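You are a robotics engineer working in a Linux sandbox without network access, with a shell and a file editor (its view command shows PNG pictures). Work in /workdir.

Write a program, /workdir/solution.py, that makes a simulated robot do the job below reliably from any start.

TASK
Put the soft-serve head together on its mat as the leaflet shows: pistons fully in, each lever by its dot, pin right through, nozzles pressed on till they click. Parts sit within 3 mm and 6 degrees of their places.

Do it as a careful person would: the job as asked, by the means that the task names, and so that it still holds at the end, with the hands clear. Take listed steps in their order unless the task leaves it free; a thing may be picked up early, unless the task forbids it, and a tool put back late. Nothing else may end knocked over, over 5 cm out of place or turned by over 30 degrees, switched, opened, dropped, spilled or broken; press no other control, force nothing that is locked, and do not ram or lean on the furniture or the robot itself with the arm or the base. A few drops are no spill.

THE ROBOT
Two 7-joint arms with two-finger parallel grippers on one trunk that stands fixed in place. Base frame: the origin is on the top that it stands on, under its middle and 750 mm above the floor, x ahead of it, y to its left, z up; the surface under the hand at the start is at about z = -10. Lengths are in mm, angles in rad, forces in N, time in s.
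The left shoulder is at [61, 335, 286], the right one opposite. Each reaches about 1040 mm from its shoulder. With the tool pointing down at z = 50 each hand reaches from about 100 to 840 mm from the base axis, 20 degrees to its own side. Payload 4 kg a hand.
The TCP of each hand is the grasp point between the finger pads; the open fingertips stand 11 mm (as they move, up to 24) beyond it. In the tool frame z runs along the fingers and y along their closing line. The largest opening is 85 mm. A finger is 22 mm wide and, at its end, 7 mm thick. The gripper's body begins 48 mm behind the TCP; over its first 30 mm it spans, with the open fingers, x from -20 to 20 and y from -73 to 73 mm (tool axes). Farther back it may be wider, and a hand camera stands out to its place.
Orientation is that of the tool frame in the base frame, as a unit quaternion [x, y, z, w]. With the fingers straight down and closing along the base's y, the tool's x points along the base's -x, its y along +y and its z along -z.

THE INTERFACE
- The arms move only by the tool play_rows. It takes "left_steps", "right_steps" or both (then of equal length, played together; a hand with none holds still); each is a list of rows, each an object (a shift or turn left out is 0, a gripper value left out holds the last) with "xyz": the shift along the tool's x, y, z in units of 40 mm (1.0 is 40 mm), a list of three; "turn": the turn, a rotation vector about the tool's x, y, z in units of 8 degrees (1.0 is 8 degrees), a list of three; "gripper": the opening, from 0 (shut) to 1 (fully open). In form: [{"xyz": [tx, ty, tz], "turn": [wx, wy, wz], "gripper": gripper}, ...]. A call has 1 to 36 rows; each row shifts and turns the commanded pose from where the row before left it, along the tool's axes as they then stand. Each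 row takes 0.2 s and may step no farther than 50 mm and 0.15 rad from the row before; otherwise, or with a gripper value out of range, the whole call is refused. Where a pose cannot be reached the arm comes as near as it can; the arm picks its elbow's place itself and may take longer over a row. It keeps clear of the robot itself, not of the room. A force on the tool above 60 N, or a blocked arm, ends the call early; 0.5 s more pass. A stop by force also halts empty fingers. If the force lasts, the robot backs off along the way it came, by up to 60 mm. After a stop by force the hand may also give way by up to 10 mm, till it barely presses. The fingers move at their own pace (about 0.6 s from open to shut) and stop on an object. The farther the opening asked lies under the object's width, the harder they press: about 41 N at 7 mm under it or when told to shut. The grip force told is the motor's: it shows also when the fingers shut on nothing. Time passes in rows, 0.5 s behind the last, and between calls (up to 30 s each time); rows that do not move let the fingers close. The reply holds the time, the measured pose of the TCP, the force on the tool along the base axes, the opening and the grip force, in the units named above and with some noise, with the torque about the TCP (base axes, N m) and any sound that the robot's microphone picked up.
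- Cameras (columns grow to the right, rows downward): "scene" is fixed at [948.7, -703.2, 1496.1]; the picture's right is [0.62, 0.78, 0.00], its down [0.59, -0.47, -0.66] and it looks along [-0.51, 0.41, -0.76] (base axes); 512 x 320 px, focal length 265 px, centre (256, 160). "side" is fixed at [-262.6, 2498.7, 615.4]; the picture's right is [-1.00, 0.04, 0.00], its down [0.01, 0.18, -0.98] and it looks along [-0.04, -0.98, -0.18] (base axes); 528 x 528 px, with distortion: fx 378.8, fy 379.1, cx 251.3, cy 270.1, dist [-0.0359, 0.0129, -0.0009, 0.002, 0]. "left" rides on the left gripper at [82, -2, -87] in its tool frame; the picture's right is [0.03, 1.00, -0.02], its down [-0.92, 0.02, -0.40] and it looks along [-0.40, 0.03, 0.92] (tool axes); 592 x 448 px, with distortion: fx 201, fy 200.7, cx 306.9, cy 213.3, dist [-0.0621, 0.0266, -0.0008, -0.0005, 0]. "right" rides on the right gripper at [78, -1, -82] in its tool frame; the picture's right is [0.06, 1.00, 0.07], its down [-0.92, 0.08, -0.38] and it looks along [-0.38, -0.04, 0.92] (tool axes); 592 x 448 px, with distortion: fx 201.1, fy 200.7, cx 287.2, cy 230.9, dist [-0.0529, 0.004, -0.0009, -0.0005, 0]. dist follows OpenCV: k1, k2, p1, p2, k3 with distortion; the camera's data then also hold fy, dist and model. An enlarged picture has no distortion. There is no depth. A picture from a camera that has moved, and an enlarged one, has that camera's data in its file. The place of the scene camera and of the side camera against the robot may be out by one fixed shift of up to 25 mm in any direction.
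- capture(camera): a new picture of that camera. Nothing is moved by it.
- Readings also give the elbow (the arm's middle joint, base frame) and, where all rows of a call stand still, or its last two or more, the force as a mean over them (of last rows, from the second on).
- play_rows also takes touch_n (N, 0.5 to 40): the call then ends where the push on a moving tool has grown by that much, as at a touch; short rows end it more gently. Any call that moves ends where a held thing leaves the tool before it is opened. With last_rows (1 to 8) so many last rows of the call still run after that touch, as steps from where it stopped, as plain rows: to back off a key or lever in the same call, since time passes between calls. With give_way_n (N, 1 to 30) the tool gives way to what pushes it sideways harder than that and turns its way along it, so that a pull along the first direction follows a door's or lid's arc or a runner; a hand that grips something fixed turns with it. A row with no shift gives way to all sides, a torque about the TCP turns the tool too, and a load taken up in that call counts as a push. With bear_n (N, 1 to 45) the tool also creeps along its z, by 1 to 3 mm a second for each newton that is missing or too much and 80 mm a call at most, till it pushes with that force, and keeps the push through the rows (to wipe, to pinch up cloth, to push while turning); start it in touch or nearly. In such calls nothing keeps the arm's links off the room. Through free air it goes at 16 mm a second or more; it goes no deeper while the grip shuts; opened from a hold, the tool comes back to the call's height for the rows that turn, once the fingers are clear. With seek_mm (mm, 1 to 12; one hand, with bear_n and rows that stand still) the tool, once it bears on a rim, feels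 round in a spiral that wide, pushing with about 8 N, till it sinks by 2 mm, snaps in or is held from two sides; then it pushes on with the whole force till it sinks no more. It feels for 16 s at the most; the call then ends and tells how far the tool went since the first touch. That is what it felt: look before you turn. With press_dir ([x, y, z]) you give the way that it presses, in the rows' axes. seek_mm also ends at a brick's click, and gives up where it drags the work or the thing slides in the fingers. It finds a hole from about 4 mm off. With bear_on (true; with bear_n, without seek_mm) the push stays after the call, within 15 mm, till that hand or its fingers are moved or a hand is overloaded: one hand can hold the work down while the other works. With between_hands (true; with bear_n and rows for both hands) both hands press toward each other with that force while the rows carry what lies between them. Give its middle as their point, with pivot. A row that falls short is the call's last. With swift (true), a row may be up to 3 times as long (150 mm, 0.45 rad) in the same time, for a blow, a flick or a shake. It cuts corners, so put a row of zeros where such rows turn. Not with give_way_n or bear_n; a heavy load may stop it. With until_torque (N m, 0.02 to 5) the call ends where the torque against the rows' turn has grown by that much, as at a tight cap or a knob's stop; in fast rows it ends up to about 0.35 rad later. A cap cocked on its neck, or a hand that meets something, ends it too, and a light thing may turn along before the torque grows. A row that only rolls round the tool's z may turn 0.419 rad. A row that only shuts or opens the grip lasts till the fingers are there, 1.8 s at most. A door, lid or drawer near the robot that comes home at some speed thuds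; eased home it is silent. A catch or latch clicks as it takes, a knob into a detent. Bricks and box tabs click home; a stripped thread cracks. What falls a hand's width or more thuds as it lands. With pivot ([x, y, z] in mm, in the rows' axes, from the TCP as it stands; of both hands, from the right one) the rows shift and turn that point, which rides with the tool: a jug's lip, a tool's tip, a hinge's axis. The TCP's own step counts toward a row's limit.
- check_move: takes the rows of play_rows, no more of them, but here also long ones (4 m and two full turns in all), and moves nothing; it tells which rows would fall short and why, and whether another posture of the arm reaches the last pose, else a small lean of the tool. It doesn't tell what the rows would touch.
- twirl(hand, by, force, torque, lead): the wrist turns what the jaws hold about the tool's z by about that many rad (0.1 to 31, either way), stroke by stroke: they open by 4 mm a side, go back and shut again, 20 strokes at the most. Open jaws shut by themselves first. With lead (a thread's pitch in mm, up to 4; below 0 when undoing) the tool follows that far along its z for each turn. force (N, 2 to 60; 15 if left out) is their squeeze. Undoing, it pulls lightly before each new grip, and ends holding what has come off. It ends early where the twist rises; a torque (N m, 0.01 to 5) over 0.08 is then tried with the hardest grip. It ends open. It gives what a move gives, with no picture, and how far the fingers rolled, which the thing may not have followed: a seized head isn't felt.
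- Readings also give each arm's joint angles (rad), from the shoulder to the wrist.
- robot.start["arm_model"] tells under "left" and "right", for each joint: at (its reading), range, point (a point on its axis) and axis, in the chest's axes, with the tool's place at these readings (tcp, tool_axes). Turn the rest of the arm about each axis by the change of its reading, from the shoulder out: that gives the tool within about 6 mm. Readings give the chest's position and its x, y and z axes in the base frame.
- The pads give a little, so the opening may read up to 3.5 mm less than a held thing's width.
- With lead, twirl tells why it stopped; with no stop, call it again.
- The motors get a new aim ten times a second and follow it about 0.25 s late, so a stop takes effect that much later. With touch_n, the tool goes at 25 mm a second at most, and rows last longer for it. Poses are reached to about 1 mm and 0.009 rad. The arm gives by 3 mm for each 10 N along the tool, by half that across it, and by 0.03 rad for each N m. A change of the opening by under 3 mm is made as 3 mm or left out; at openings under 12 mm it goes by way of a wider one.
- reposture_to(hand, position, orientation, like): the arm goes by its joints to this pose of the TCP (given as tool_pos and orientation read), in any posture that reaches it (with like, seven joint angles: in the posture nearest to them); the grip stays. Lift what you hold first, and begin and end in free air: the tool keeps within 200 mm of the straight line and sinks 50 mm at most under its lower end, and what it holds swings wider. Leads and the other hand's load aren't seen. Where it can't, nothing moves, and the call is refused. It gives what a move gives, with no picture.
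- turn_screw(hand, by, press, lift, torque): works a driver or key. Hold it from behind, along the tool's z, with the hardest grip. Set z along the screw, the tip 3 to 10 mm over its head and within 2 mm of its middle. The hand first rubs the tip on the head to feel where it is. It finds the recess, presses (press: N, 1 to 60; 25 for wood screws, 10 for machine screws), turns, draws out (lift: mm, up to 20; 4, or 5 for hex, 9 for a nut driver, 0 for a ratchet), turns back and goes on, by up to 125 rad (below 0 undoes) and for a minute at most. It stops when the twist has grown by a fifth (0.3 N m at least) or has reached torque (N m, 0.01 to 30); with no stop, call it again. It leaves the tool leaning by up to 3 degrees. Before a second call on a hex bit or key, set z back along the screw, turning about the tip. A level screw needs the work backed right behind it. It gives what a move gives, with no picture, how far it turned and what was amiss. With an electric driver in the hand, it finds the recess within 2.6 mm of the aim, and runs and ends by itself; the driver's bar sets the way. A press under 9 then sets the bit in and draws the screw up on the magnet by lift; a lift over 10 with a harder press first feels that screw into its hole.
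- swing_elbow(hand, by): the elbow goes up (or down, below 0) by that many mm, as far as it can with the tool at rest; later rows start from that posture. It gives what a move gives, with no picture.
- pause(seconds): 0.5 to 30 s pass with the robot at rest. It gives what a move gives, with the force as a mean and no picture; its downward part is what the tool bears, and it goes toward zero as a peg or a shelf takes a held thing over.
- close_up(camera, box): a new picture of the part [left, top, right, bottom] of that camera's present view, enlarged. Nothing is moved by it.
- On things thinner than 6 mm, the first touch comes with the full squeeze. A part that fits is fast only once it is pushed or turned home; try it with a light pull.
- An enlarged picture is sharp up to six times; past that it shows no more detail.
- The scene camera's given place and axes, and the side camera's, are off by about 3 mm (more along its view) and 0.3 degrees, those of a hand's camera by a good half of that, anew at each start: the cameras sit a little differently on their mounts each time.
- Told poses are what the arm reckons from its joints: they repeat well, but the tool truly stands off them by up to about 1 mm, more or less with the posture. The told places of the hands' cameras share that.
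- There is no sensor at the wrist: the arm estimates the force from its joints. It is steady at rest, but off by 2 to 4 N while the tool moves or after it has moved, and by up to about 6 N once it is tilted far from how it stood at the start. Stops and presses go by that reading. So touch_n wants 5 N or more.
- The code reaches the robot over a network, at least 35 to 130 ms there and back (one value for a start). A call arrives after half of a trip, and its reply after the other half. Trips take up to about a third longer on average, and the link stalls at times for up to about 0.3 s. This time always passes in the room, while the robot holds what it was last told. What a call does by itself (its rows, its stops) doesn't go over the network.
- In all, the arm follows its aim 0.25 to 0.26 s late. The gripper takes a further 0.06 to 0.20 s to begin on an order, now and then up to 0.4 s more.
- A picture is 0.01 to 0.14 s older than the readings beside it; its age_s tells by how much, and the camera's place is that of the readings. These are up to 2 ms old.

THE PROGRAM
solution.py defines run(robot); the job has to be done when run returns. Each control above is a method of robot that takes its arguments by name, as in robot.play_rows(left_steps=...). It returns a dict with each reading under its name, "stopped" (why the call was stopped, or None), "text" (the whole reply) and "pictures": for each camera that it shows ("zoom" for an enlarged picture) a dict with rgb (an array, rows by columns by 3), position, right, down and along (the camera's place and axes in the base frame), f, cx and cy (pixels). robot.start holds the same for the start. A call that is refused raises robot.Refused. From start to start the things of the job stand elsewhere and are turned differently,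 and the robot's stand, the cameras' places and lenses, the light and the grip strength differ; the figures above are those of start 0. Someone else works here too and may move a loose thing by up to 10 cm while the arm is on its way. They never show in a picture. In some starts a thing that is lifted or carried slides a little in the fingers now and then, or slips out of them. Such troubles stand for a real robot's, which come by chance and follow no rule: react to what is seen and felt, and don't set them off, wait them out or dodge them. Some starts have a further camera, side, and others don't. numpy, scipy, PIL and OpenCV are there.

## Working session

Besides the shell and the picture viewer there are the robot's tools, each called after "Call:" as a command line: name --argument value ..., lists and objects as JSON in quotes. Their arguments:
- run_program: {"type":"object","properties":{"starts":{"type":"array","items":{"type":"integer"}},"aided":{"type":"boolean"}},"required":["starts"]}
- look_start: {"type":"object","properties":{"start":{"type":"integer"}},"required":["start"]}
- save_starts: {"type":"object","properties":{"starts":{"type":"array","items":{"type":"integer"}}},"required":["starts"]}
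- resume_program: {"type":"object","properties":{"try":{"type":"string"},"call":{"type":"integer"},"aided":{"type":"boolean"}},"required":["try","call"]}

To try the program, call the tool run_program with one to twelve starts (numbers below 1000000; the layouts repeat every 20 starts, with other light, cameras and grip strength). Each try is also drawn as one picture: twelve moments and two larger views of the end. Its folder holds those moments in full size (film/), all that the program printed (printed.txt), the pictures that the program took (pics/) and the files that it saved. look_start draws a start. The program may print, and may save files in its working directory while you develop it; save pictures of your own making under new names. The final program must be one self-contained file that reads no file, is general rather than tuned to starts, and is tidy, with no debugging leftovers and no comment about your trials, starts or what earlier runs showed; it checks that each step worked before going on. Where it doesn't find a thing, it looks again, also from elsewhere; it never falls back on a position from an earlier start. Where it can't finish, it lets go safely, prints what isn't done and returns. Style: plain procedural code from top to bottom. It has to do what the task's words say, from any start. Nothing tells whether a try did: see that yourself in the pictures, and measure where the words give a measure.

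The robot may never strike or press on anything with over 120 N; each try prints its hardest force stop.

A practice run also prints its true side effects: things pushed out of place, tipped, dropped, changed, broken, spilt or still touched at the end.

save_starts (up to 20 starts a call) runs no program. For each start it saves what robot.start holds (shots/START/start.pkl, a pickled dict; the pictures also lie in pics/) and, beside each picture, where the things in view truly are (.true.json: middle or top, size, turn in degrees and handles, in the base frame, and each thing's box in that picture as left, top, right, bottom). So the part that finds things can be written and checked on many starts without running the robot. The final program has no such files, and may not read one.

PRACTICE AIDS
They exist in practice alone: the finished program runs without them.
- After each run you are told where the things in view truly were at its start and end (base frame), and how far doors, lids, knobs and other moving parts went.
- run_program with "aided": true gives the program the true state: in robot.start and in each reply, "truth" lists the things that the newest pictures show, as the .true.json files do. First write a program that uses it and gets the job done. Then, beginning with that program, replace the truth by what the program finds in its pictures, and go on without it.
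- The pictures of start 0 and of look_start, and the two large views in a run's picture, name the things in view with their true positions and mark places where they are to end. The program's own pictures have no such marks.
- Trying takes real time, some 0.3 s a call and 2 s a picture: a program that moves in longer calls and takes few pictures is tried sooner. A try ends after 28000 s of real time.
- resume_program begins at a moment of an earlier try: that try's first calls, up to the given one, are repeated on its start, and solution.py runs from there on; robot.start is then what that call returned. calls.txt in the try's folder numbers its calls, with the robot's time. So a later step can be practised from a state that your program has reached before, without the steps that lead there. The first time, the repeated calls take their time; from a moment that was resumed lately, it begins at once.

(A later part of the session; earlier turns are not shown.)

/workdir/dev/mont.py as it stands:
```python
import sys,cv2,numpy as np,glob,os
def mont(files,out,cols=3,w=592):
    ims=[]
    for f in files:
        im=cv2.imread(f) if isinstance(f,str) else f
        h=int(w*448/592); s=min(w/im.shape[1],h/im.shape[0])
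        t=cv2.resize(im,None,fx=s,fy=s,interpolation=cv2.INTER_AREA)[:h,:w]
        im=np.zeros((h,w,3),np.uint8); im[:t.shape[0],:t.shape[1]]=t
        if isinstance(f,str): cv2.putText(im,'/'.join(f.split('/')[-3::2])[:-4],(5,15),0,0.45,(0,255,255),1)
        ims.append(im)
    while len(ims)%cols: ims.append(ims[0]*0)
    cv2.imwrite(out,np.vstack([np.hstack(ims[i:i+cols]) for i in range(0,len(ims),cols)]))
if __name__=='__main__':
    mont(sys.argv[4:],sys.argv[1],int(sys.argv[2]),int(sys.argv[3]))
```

```bash
cd /workdir && python dev/mont.py v/a.jpg 3 520 $(ls runs/021_start{101,104,105,106,108,112,116,118,100}/leaf_left.jpg) && python dev/lg.py 021_start116 150 330 | head -90
```

```text
324 #151 enter  [left] piston 
324 #152 f block 0.60 g1 moved [-1.4 1.5 -0.7] 0.1deg err[-2.3 1.8 -0.3] 
324 #152 f piston 0.73 g1 moved [0 -0.1 0] 0.3deg err[-2.6 1.2 -0.8] seat[-0.4 -24.4 74.6] tilt[0 0.3]
325 #154 f block 0.61 g1 moved [0 -0.2 -0.6] 0.1deg err[-2.3 1.7 -0.3] 
325 #154 f piston 0.75 g1 moved [-0.2 -0.4 0.1] 0.1deg err[-3.2 0.9 -0.6] seat[0.5 -0.6 68.6] tilt[-0.1 0.3]
    42.4/-0/z-1
328 #157 f block 0.66 g1 moved [0 0 -1] 0.4deg err[-2.3 1.7 -0.6] 
328 #157 f piston 0.67 g1 moved [0.2 0.4 0.5] 0.6deg err[-2.8 1.3 0.6] seat[0 -0.5 43.1] tilt[-0.4 -0.4]
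328 #157 feed  left piston 
    -0.3/-0/y2
332 #159 f block 0.80 g1 moved [0 -0.3 -1.2] 0.1deg err[-2.3 1.4 -0.9] 
332 #159 press  
    -0.8/4/y7 -1.5/9/y11 -1.8/12/y15 -2.1/0/x2
336 #163 press -> False
336 #163 let_go left 32.4 
340 #168 f block 0.81 g1 moved [0.3 -2.1 -0.7] 0deg err[-2 1.2 -0.3] 
340 #168 f piston 0.61 g1 moved [0 -0.4 -0.1] 0.3deg err[-3.2 1.4 1] seat[-0.1 -0.1 -0.4] tilt[0.2 0.2]
340 #168 f piston NO 0.61 g44 err[-3.2 1.4 1] seat[-0.1 -0.1 -0.4] tilt[0.2 0.2]
340 #168 fit_part nozzle 
340 #168 pick_up nozzle 
340 #168 best_pick nozzle -> {hand=right tool=<[14.9 0 14.7] z[-1 0 0] x[0 0 1]> width=29.4 opening=38.4}
352 #172 f nozzle 0.72 g9 err[-1.5 1.4 -0.1] 
    33.0/-0/y-2
357 #176 close_on right nozzle -> True
357 #176 grab right 28.4
359 #178 f nozzle 0.63 g1 moved [0.2 0 -0.3] 0.7deg err[-0.8 0.5 0] 
359 #178 insert  right nozzle 
365 #181 f block 0.82 g1 moved [1.1 -1.6 -0.2] 0.2deg err[-1 -0.4 0.2] 
365 #181 f nozzle 0.57 g1 moved [0.9 0.1 -0.5] 0.2deg err[-0.5 1 -0.6] seat[-0.3 23.9 20] tilt[0 0]
365 #181 brace  left nozzle [
369 #184 f block 0.69 g1 moved [-1.3 1.6 -1.1] 0.2deg err[-2.3 1.3 -0.7] 
372 #186 enter  [right] nozzle 
372 #187 f block 0.83 g1 moved [1.4 -1.6 -0.2] 0.1deg err[-0.9 -0.3 0.2] 
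372 #187 f nozzle 0.56 g1 moved [0.1 0 -0.1] 0.6deg err[-0.5 1.1 -0.7] seat[-0.5 23.7 19.9] tilt[0.6 0.2]
373 #189 f block 0.77 g1 moved [-0.1 -0.1 -0.1] 0.2deg err[-1.1 -0.5 0.3] 
373 #189 f nozzle 0.56 g1 moved [-0.4 0.1 -0.1] 0.6deg err[-0.4 0.9 -1.3] seat[-0.8 0.1 14.7] tilt[0.2 0]
    3.1/-3/y-5
376 #191 press  
    0.3/-6/y-11 -2.5/-8/y-14 -4.1/-12/y-20 -5.5/-16/y-27 -8.7/-18/y-29
381 #197 TEXT play_rows heard: snap
    -9.0/-1/z-4
382 #197 press -> True
382 #197 let_go right 40.4 
386 #202 f block NO 0.17 g1 moved [0 0 -0.1] 0deg err[-2.1 -7.5 0.3] 
386 #202 f block 0.78 g9 err[-1.3 0.1 -0.2] 
386 #202 fit_part nozzle 
386 #202 pick_up nozzle 
386 #202 best_pick nozzle -> {hand=right tool=<[14.9 0 14.7] z[-1 0 0] x[0 0 -1]> width=29.4 opening=45.4}
404 #206 f nozzle 0.64 g9 err[-0.3 1 -0.3] 
    707.0/-0/x-1
408 #210 close_on right nozzle -> True
408 #210 grab right 28.7
410 #212 f nozzle 0.59 g1 moved [0.1 0.3 0] 0.7deg err[0.2 0.8 0.4] 
410 #212 insert  right nozzle 
415 #214 f block 0.88 g1 moved [0.1 -0.2 -0.2] 0deg err[-1.1 -0.1 0.1] 
415 #214 f nozzle 0.53 g1 moved [-0.3 -0.1 -0.3] 0.7deg err[-1.6 0 0.4] seat[-0.5 25 21.8] tilt[-0.5 -0.2]
415 #214 brace  left nozzle [
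418 #217 f block 0.72 g1 moved [-1.4 2.1 -1.6] 0.1deg err[-2.5 2 -1.2] 
420 #219 enter  [right] nozzle 
420 #220 f block 0.88 g1 moved [1.3 -2.1 -0.2] 0.1deg err[-1.2 -0.1 0.2] 
420 #220 f nozzle 0.53 g1 moved [-0.1 -0.1 -0.1] 0.5deg err[-1.7 -0.2 0.2] seat[-0.5 24.7 21.9] tilt[-1 -0.3]
422 #222 f block 0.86 g1 moved [0.4 0.2 -0.3] 0deg err[-0.8 0.1 0.1] 
422 #222 f nozzle 0.50 g1 moved [0.2 -0.1 0] 0.3deg err[-1 -0.3 -0.5] seat[-0.1 0.2 16.2] tilt[0.3 -0.4]
    4.1/-4/y-7
424 #224 press  
    1.7/-7/y-12 -0.5/-10/y-16 -3.0/-13/y-21 -5.0/-16/y-25 -6.7/-20/y-30 -5.8/-1/y-2
430 #230 press -> False
430 #230 let_go right 40.7 
435 #235 f block NO 0.10 g1 moved [0 0 -0.3] 0deg err[-1.8 -10.8 0.1] 
435 #235 f block NO 0.18 g9 err[-1.8 -10.8 0.1] 
435 #235 f block 0.81 g435 err[-1.1 0.4 0.2] 
435 #235 f nozzle NO 0.10 g1 moved [1.1 5.7 -0.5] 90deg err[0.6 10.7 0] seat[0.5 -0.5 -5.8] tilt[-0.1 0.1]
435 #235 f nozzle NO 0.24 g8 err[0.6 10.7 0] seat[0.5 -0.5 -5.8] tilt[-0.1 0.1]
435 #235 look_over [nozzle] 
443 #239 f block 0.69 g1 moved [-1.1 1.6 -0.8] 0.1deg err[-2.1 2 -0.5] 
443 #239 f nozzle NO 0.20 g1 moved [1.1 5.7 -0.5] 90deg err[-0.5 12.3 -0.6] seat[0.5 -0.5 -5.8] tilt[-0.1 0.1]
443 #239 f nozzle 0.42 g8 err[-2.2 2 0.3] seat[0 0.3 4.7] tilt[0.1 0.2]
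443 #239 press_home nozzle 
450 #241 brace  left nozzle [
453 #244 f block 0.70 g1 moved [-0.5 0.1 -1.2] 0deg err[-2.6 2.1 -0.8] 
455 #247 f block 0.75 g1 moved [1.1 -1.8 -0.8] 0.1deg err[-1.5 0.3 -0.5] 
    157.5/-2/y-3
458 #249 press  
    159.3/-5/y-8 161.2/-9/y-14 162.7/-13/y-18 164.2/-16/y-21 165.6/-20/y-26 164.4/-1/y-3
464 #255 press -> False
468 #260 f block NO 0.18 g1 moved [0 0 -0.8] 0deg err[-3.5 -8.7 -0.5] 
468 #260 f block 0.69 g9 err[-2 0.4 -0.3] 
468 #260 f nozzle 0.41 g1 moved [0.5 0.6 0.1] 0.6deg err[-0.7 5.7 1.1] seat[0.4 0.1 -0.7] tilt[0.3 -0.4]
468 #260 f nozzle 0.49 g8 err[-1.2 0.8 0.9] seat[0.5 0 4.3] tilt[0.3 -0.8]
468 #260 fit_part nozzle 
```

View /workdir/v/a.jpg

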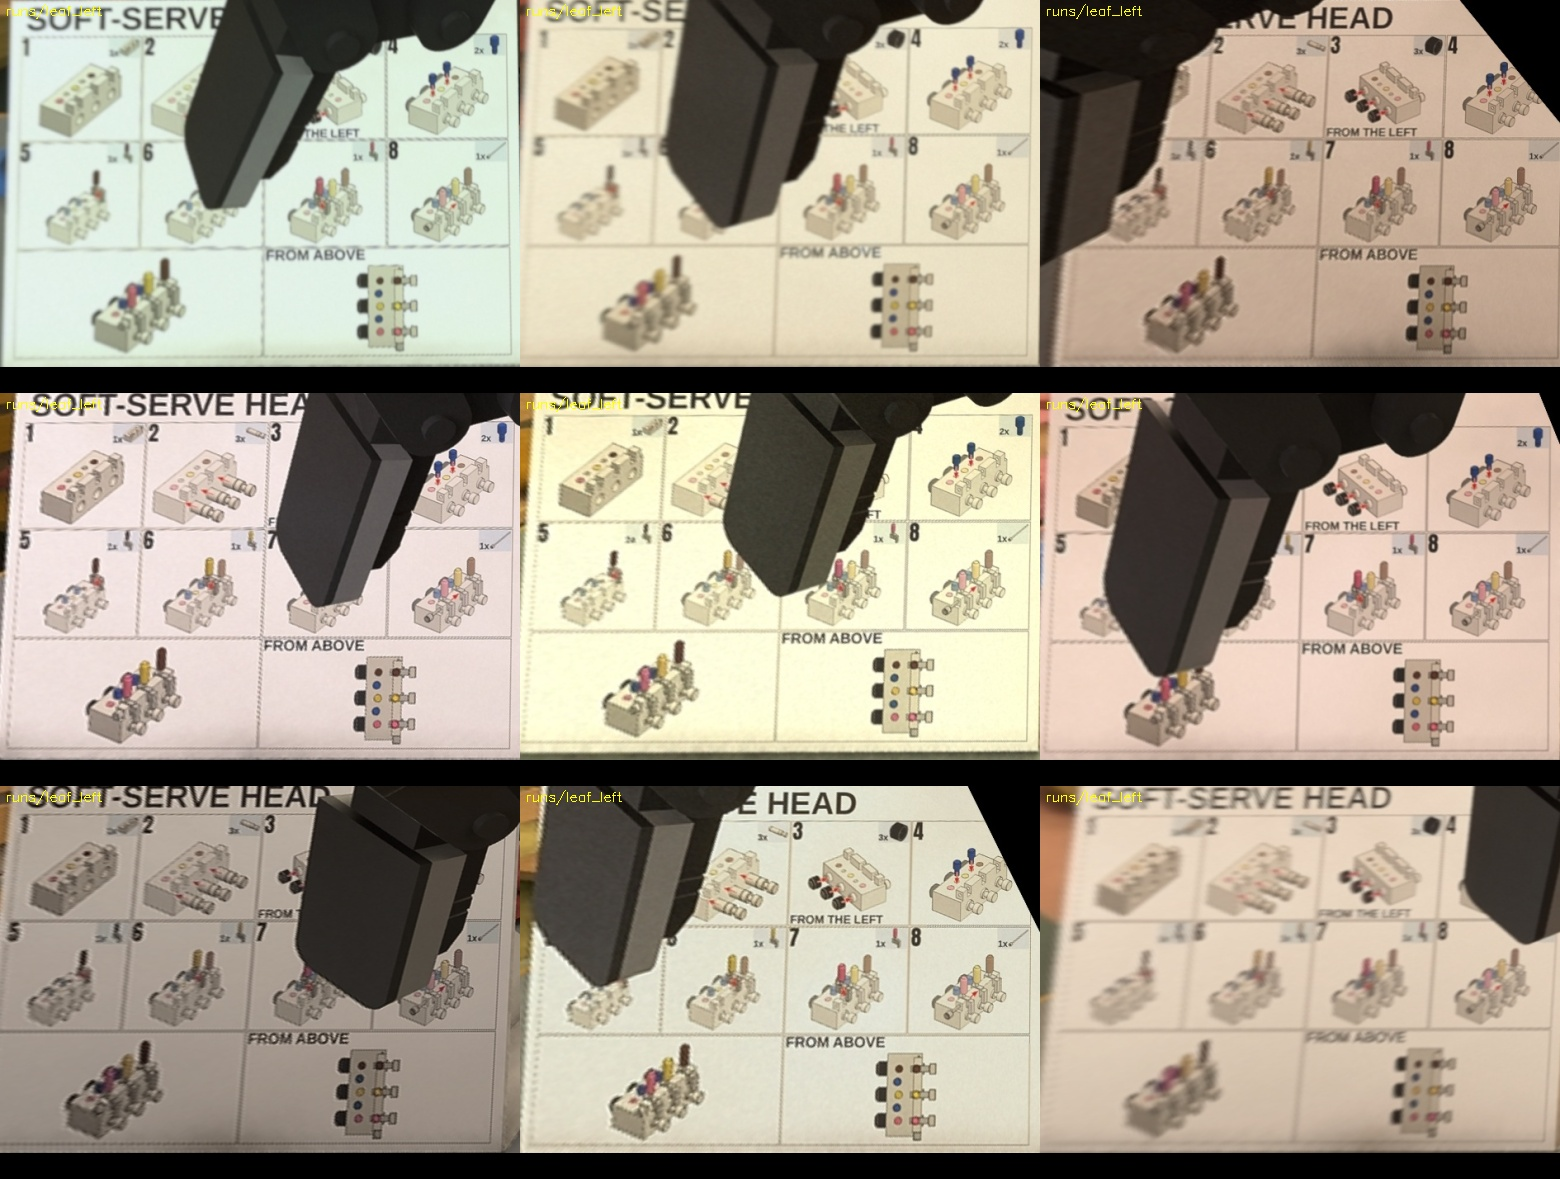

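```bash
cd /workdir && python dev/lg.py 021_start108 160 440 'f block|follow block True|best_pick|close_on|enter|pick_up|let_go|follow nozzle True' | cut -c1-150 | head -120
```

```text
288 #163 f piston 0.62 g1 moved [0.1 -0.2 0] 0.3deg err[0 -0.1 0.3] seat[0 -0.2 -0.2] tilt[0 0.3]
288 #163 f piston NO 0.62 g43 err[0 -0.1 0.3] seat[0 -0.2 -0.2] tilt[0 0.3]
288 #163 fit_part nozzle 
    -333.6/0/y1
299 #171 grab right 28.3
301 #173 insert  right nozzle 
303 #175 brace  left nozzle [
    2.8/-3/y-6
314 #185 press  
314 #186 TEXT play_rows heard: snap
    -1.1/-4/y-8 -1.0/-0/y-2
316 #187 press -> True
321 #192 fit_part nozzle 
    45.0/-0/z1
329 #199 grab right 28.3
330 #201 insert  right nozzle 
333 #203 brace  left nozzle [
    3.3/-3/y-6
342 #213 press  
342 #214 TEXT play_rows heard: snap
    -0.6/-5/y-8 -0.6/-0/y-3
344 #215 press -> True
348 #220 fit_part nozzle 
    564.6/-0/x-1
366 #227 grab right 28.3
367 #229 insert  right nozzle 
370 #231 brace  left nozzle [
    4.0/-4/y-5
379 #241 press  
    1.1/-6/y-9
380 #243 TEXT play_rows heard: snap
    -0.7/-10/y-11 -1.1/-1/z-3
382 #244 press -> True
386 #249 fit_part stopper 
398 #253 f stopper 0.62 g9 err[0.3 2.3 -0.8] 
    39.0/0/z-0
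402 #257 grab right 15.5
404 #259 f stopper 0.59 g1 moved [0.2 -1 -0.1] 5.7deg err[-0.2 1 -1.2] 
404 #259 insert  right stopper 
409 #262 f stopper 0.65 g1 moved [0.2 0.3 -0.3] 0.3deg err[-0.2 0.8 -1.6] seat[-0.7 0.8 53.9] tilt[0.2 0.2]
411 #265 f stopper 0.56 g1 moved [-0.4 -0.3 0.5] 0.9deg err[-0.3 0.2 -0.3] seat[-0.6 0.3 54.1] tilt[-0.4 -0.5]
413 #268 f stopper 0.53 g1 moved [-0.1 -0.2 -0.1] 0.3deg err[-0.2 0.9 -0.1] seat[-0.7 0 22.2] tilt[-0.2 -0.2]
    8.5/-0/z2
416 #270 feed  right stopper 
418 #274 f stopper 0.65 g1 moved [0.6 -0.3 -0.4] 0.3deg err[-0.1 0.5 -1] seat[0.5 -0.3 -0.4] tilt[-0.1 -0.2]
418 #274 f stopper NO 0.65 g13 err[-0.1 0.5 -1] seat[0.5 -0.3 -0.4] tilt[-0.1 -0.2]
418 #274 fit_part stopper 
433 #277 f stopper 0.62 g9 err[0.1 -0.7 -1.2] 
    -431.7/0/y-1
438 #281 grab right 15.5
439 #283 f stopper 0.56 g1 moved [-0.3 -0.4 0.7] 4.8deg err[0.6 -1 -0.5] 
439 #283 insert  right stopper 
444 #285 f stopper 0.49 g1 moved [0.6 0.5 0.6] 0.2deg err[-0.8 -1.4 0.2] seat[1 -0.4 54.1] tilt[0 0]
445 #288 f stopper 0.55 g1 moved [0.2 0.8 -1] 9.1deg err[-0.7 -0.7 -0.8] seat[2.8 2.6 53.3] tilt[-5.1 -7.5]
447 #291 f stopper 0.51 g1 moved [1.1 0.8 1.2] 1.8deg err[0.3 0.2 0.5] seat[0.7 0.8 24.2] tilt[-1.4 -1.4]
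    8.8/0/z1
450 #293 feed  right stopper 
452 #297 f stopper NO 0.19 g1 moved [-0.1 0.1 8.8] 45deg err[3.6 7.7 8.3] seat[0 0.1 8.8] tilt[-0.3 0.1]
452 #297 f stopper NO 0.24 g13 err[3.6 7.7 8.3] seat[0 0.1 8.8] tilt[-0.3 0.1]
452 #297 look_over [stopper] 
457 #301 f stopper NO 0.15 g1 moved [-0.1 0.1 8.8] 45deg err[4.6 7.6 8.5] seat[0 0.1 8.8] tilt[-0.3 0.1]
457 #301 f stopper NO 0.11 g13 err[4.6 7.6 8.5] seat[0 0.1 8.8] tilt[-0.3 0.1]
463 #305 f stopper NO 0.12 g1 moved [-0.1 0.1 8.8] 45deg err[4.8 8.6 8.8] seat[0 0.1 8.8] tilt[-0.3 0.1]
463 #305 f stopper NO 0.16 g13 err[4.8 8.6 8.8] seat[0 0.1 8.8] tilt[-0.3 0.1]
471 #309 f stopper NO 0.14 g1 moved [-0.1 0.1 8.8] 45deg err[4.3 8.7 8.8] seat[0 0.1 8.8] tilt[-0.3 0.1]
471 #309 f stopper NO 0.28 g13 err[4.3 8.7 8.8] seat[0 0.1 8.8] tilt[-0.3 0.1]
471 #309 LOSE the stopper is not in its seat
471 #309 fit_part stopper 
471 #309 look_over [stopper] 
476 #313 f stopper NO 0.15 g
476 #313 f stopper NO 0.15 g
481 #317 f stopper NO 0.09 g
481 #317 f stopper NO 0.14 g
489 #321 f stopper NO 0.12 g
489 #321 f stopper NO 0.18 g
489 #321 find_again stopper 
489 #321 search  [stopper] [510.28 -62.
507 #333 recognise stopper 61% [330, 333] <[505.4 -74.5 31.4] z[0 0 1] x[1 0.1 0]> err[-1 0 0.5]
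516 #337 f stopper 0.67 g9 err[-0.1 0.4 -0.4] seat[-5.4 -11.6 -0.4] tilt[-0.1 -2.8]
    490.9/0/x1
520 #341 grab right 15.5
522 #343 f stopper NO 0.25 g1 moved [0 0 0] 0deg err[3.3 -9.4 3.7] seat[-5 -11.4 48.7] tilt[-0.2 -2.7]
522 #343 f stopper 0.52 g714 err[0.7 -2.9 7.1] seat[-8.1 1.1 53.5] tilt[4.6 -21.9]
522 #343 insert  right stopper 
522 #344 TEXT reposture_to stopped (right hand): the held thing left the tool; the commanded pose is now the measured one
524 #344 LOSE the stopper slipped out of the fingers
524 #344 withdraw 
524 #344 fit_part stopper 
524 #344 find_again stopper 
524 #344 search  [stopper] [505.26 -69.
545 #357 recognise stopper 65% [353, 357] <[496.8 -90.6 35.7] z[0 -0.1 1] x[1 0.1 0]> err[-0.3 -0.2 -0.5]
556 #358 stand_aside right -> True
568 #362 f stopper 0.61 g9 err[-0.2 0.3 -0.1] 
    -167.1/-0/y-2
572 #366 grab left 15.1
574 #368 f stopper NO 0.14 g1 moved [0 0 0] 0deg err[8.9 -2 19.6] 
574 #368 f stopper 0.55 g714 err[3 -5.1 18.9] 
574 #368 insert  left stopper 
574 #369 TEXT reposture_to stopped (left hand): the held thing left the tool; the commanded pose is now the measured one
576 #369 LOSE the stopper slipped out of the fingers
576 #369 withdraw 
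576 #369 fit_part stopper 
576 #369 find_again stopper 
576 #369 search  [stopper] [490.57 -95.
592 #379 recognise stopper 52% [374, 379] <[479.8 -143 11] z[0.2 1 0] x[0 0 1]> err[-0.6 0.7 0.1]
600 #380 stand_aside left -> True
605 #383 f stopper 0.52 g9 err[-0.4 0.4 -0.8] 
    32.8/4/z9
618 #389 LOSE the stopper didn't come between the fingers
618 #389 withdraw 
618 #389 fit_part stopper 
618 #389 find_again stopper 
618 #389 search  [stopper] [ 483.61 -12
624 #395 recognise stopper 26% [392, 395] None 
634 #398 recognise stopper 15% [395, 398] None 
634 #398 recognise stopper 15% [392, 398] None 
641 #401 recognise stopper 20% [398, 401] None 
641 #401 recognise stopper 29% [395, 401] None 
648 #404 recognise stopper 14% [398, 404] None 
648 #404 recognise stopper 13% [395, 404] None 
```

View /workdir/runs/021_start108/film.png

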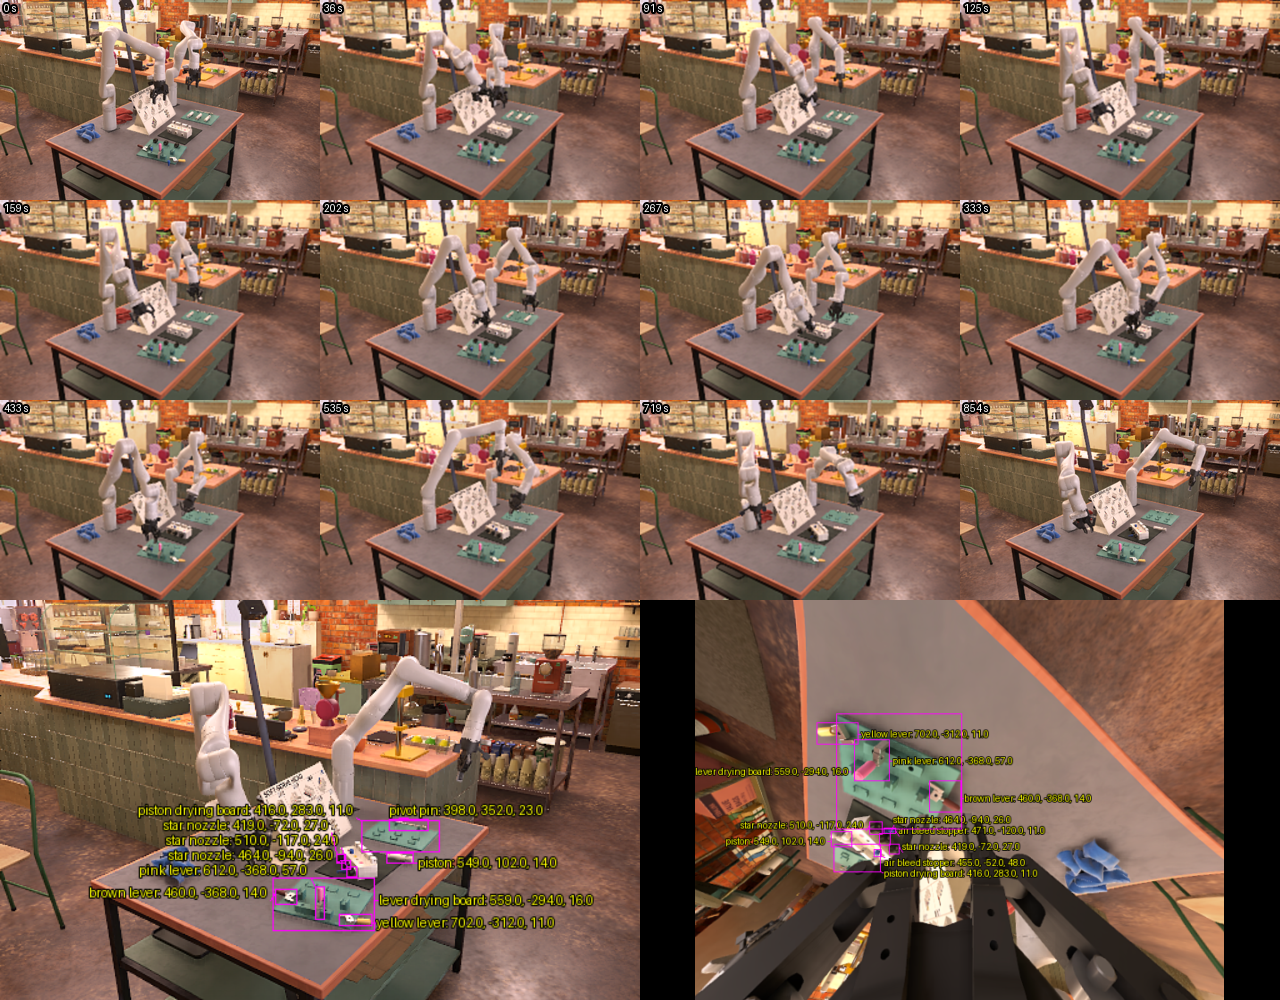

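```bash
cd /workdir && python dev/mont.py v/a.jpg 3 480 runs/021_start108/o0{290,291,296,297,337,343,362,368,383}.jpg && python dev/lg.py 021_start108 440 520 'follow block True|enter|pick_up|let_go|recognise stopper [012]' | cut -c1-170 | head -40; grep -n "best_pick stopper\|best_pick  stopper" runs/021_start108/log.txt | cut -c1-220; grep -c . runs/021_start108/calls.txt
```

```text
728 #441 search  [stopper] [420 480   0
734 #445 search  [stopper] [720 480   0
740 #449 withdraw 
740 #449 fit_part stopper 
740 #449 find_again stopper 
740 #449 search  [stopper] [ 483.61 -12
748 #455 recognise stopper 38% [452, 455] <[484.1 -135.6 24.4] z[0.2 0.6 -0.8] x[0.4 0.7 0.6]> err[-0.1 0.6 0]
748 #455 best_pick stopper -> {hand=right tool=<[12.7 -3.4 -5.3] z[-0.7 0.2 0.7] x[0.7 -0.2 0.7]> width=9.3 opening=25.3}
759 #458 f stopper 0.37 g9 err[0.5 2.5 0.4] 
    !63.5/26/z6
764 #462 close_on right stopper -> False
766 #464 LOSE the stopper didn't come between the fingers
766 #464 withdraw 
766 #464 fit_part stopper 
766 #464 find_again stopper 
766 #464 search  [stopper] [ 487.52 -12
784 #474 recognise stopper 53% [471, 474] <[490 -144.4 10.5] z[0.3 1 0] x[0 0 1]> err[-0.2 0 -0.4]
784 #474 best_pick stopper -> {hand=right tool=<[18.5 0 7.8] z[-1 0 0] x[0 0 -1]> width=9.3 opening=25.3}
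801 #477 f stopper 0.60 g9 err[-0.1 0.2 -0.6] 
    34.3/6/z11
811 #481 close_on right stopper -> False
814 #483 LOSE the stopper didn't come between the fingers
814 #483 withdraw 
814 #483 fit_part stopper 
814 #483 find_again stopper 
814 #483 search  [stopper] [ 494.92 -12
827 #493 recognise stopper 54% [490, 493] <[489 -144.1 10.7] z[0.3 1 0] x[0.1 0 1]> err[-0.5 0.3 -0.4]
827 #493 best_pick stopper -> {hand=right tool=<[18.5 0 7.8] z[-1 0 0] x[0 0 -1]> width=9.3 opening=25.3}
838 #497 f stopper 0.64 g9 err[-0.1 0.4 -0.4] 
    !47.7/19/z2
843 #501 close_on right stopper -> False
845 #503 LOSE the stopper didn't come between the fingers
845 #503 withdraw 
847 #504 stand_aside left -> True
854 #506 stand_aside right -> True
222: 386.1 #249 c89 . .  best_pick  stopper -> {hand=right tool=<[ 0.   0.  42.9] z[ 0.  0. -1.] x[0.87 0.5  0.  ]> width=15.62 opening=31.62}
246: 418.0 #274 c91 . .  best_pick  stopper -> {hand=right tool=<[ 0.   0.  42.9] z[ 0.  0. -1.] x[-0.26  0.97  0.  ]> width=15.62 opening=31.62}
294: 507.0 #333 c99 . .  best_pick  stopper -> {hand=right tool=<[ 0.   0.  45.9] z[ 0.  0. -1.] x[ 0.26 -0.97  0.  ]> width=15.62 opening=31.62}
311: 544.7 #357 c104 . .  best_pick  stopper -> {hand=left tool=<[ 0.   0.  42.9] z[ 0.  0. -1.] x[0.87 0.5  0.  ]> width=15.62 opening=31.62}
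329: 592.0 #379 c112 . .  best_pick  stopper -> {hand=right tool=<[18.5  0.   7.8] z[-1.  0. -0.] x[-0.  0.  1.]> width=9.28 opening=25.28}
367: 748.4 #455 c145 . .  best_pick  stopper -> {hand=right tool=<[12.7 -3.4 -5.3] z[-0.68  0.18  0.71] x[ 0.68 -0.18  0.71]> width=9.28 opening=25.28}
382: 783.6 #474 c152 . .  best_pick  stopper -> {hand=right tool=<[18.5  0.   7.8] z[-1.  0. -0.] x[ 0.  0. -1.]> width=9.28 opening=25.28}
396: 827.3 #493 c160 . .  best_pick  stopper -> {hand=right tool=<[18.5  0.   7.8] z[-1.  0. -0.] x[ 0.  0. -1.]> width=9.28 opening=25.28}
506
```

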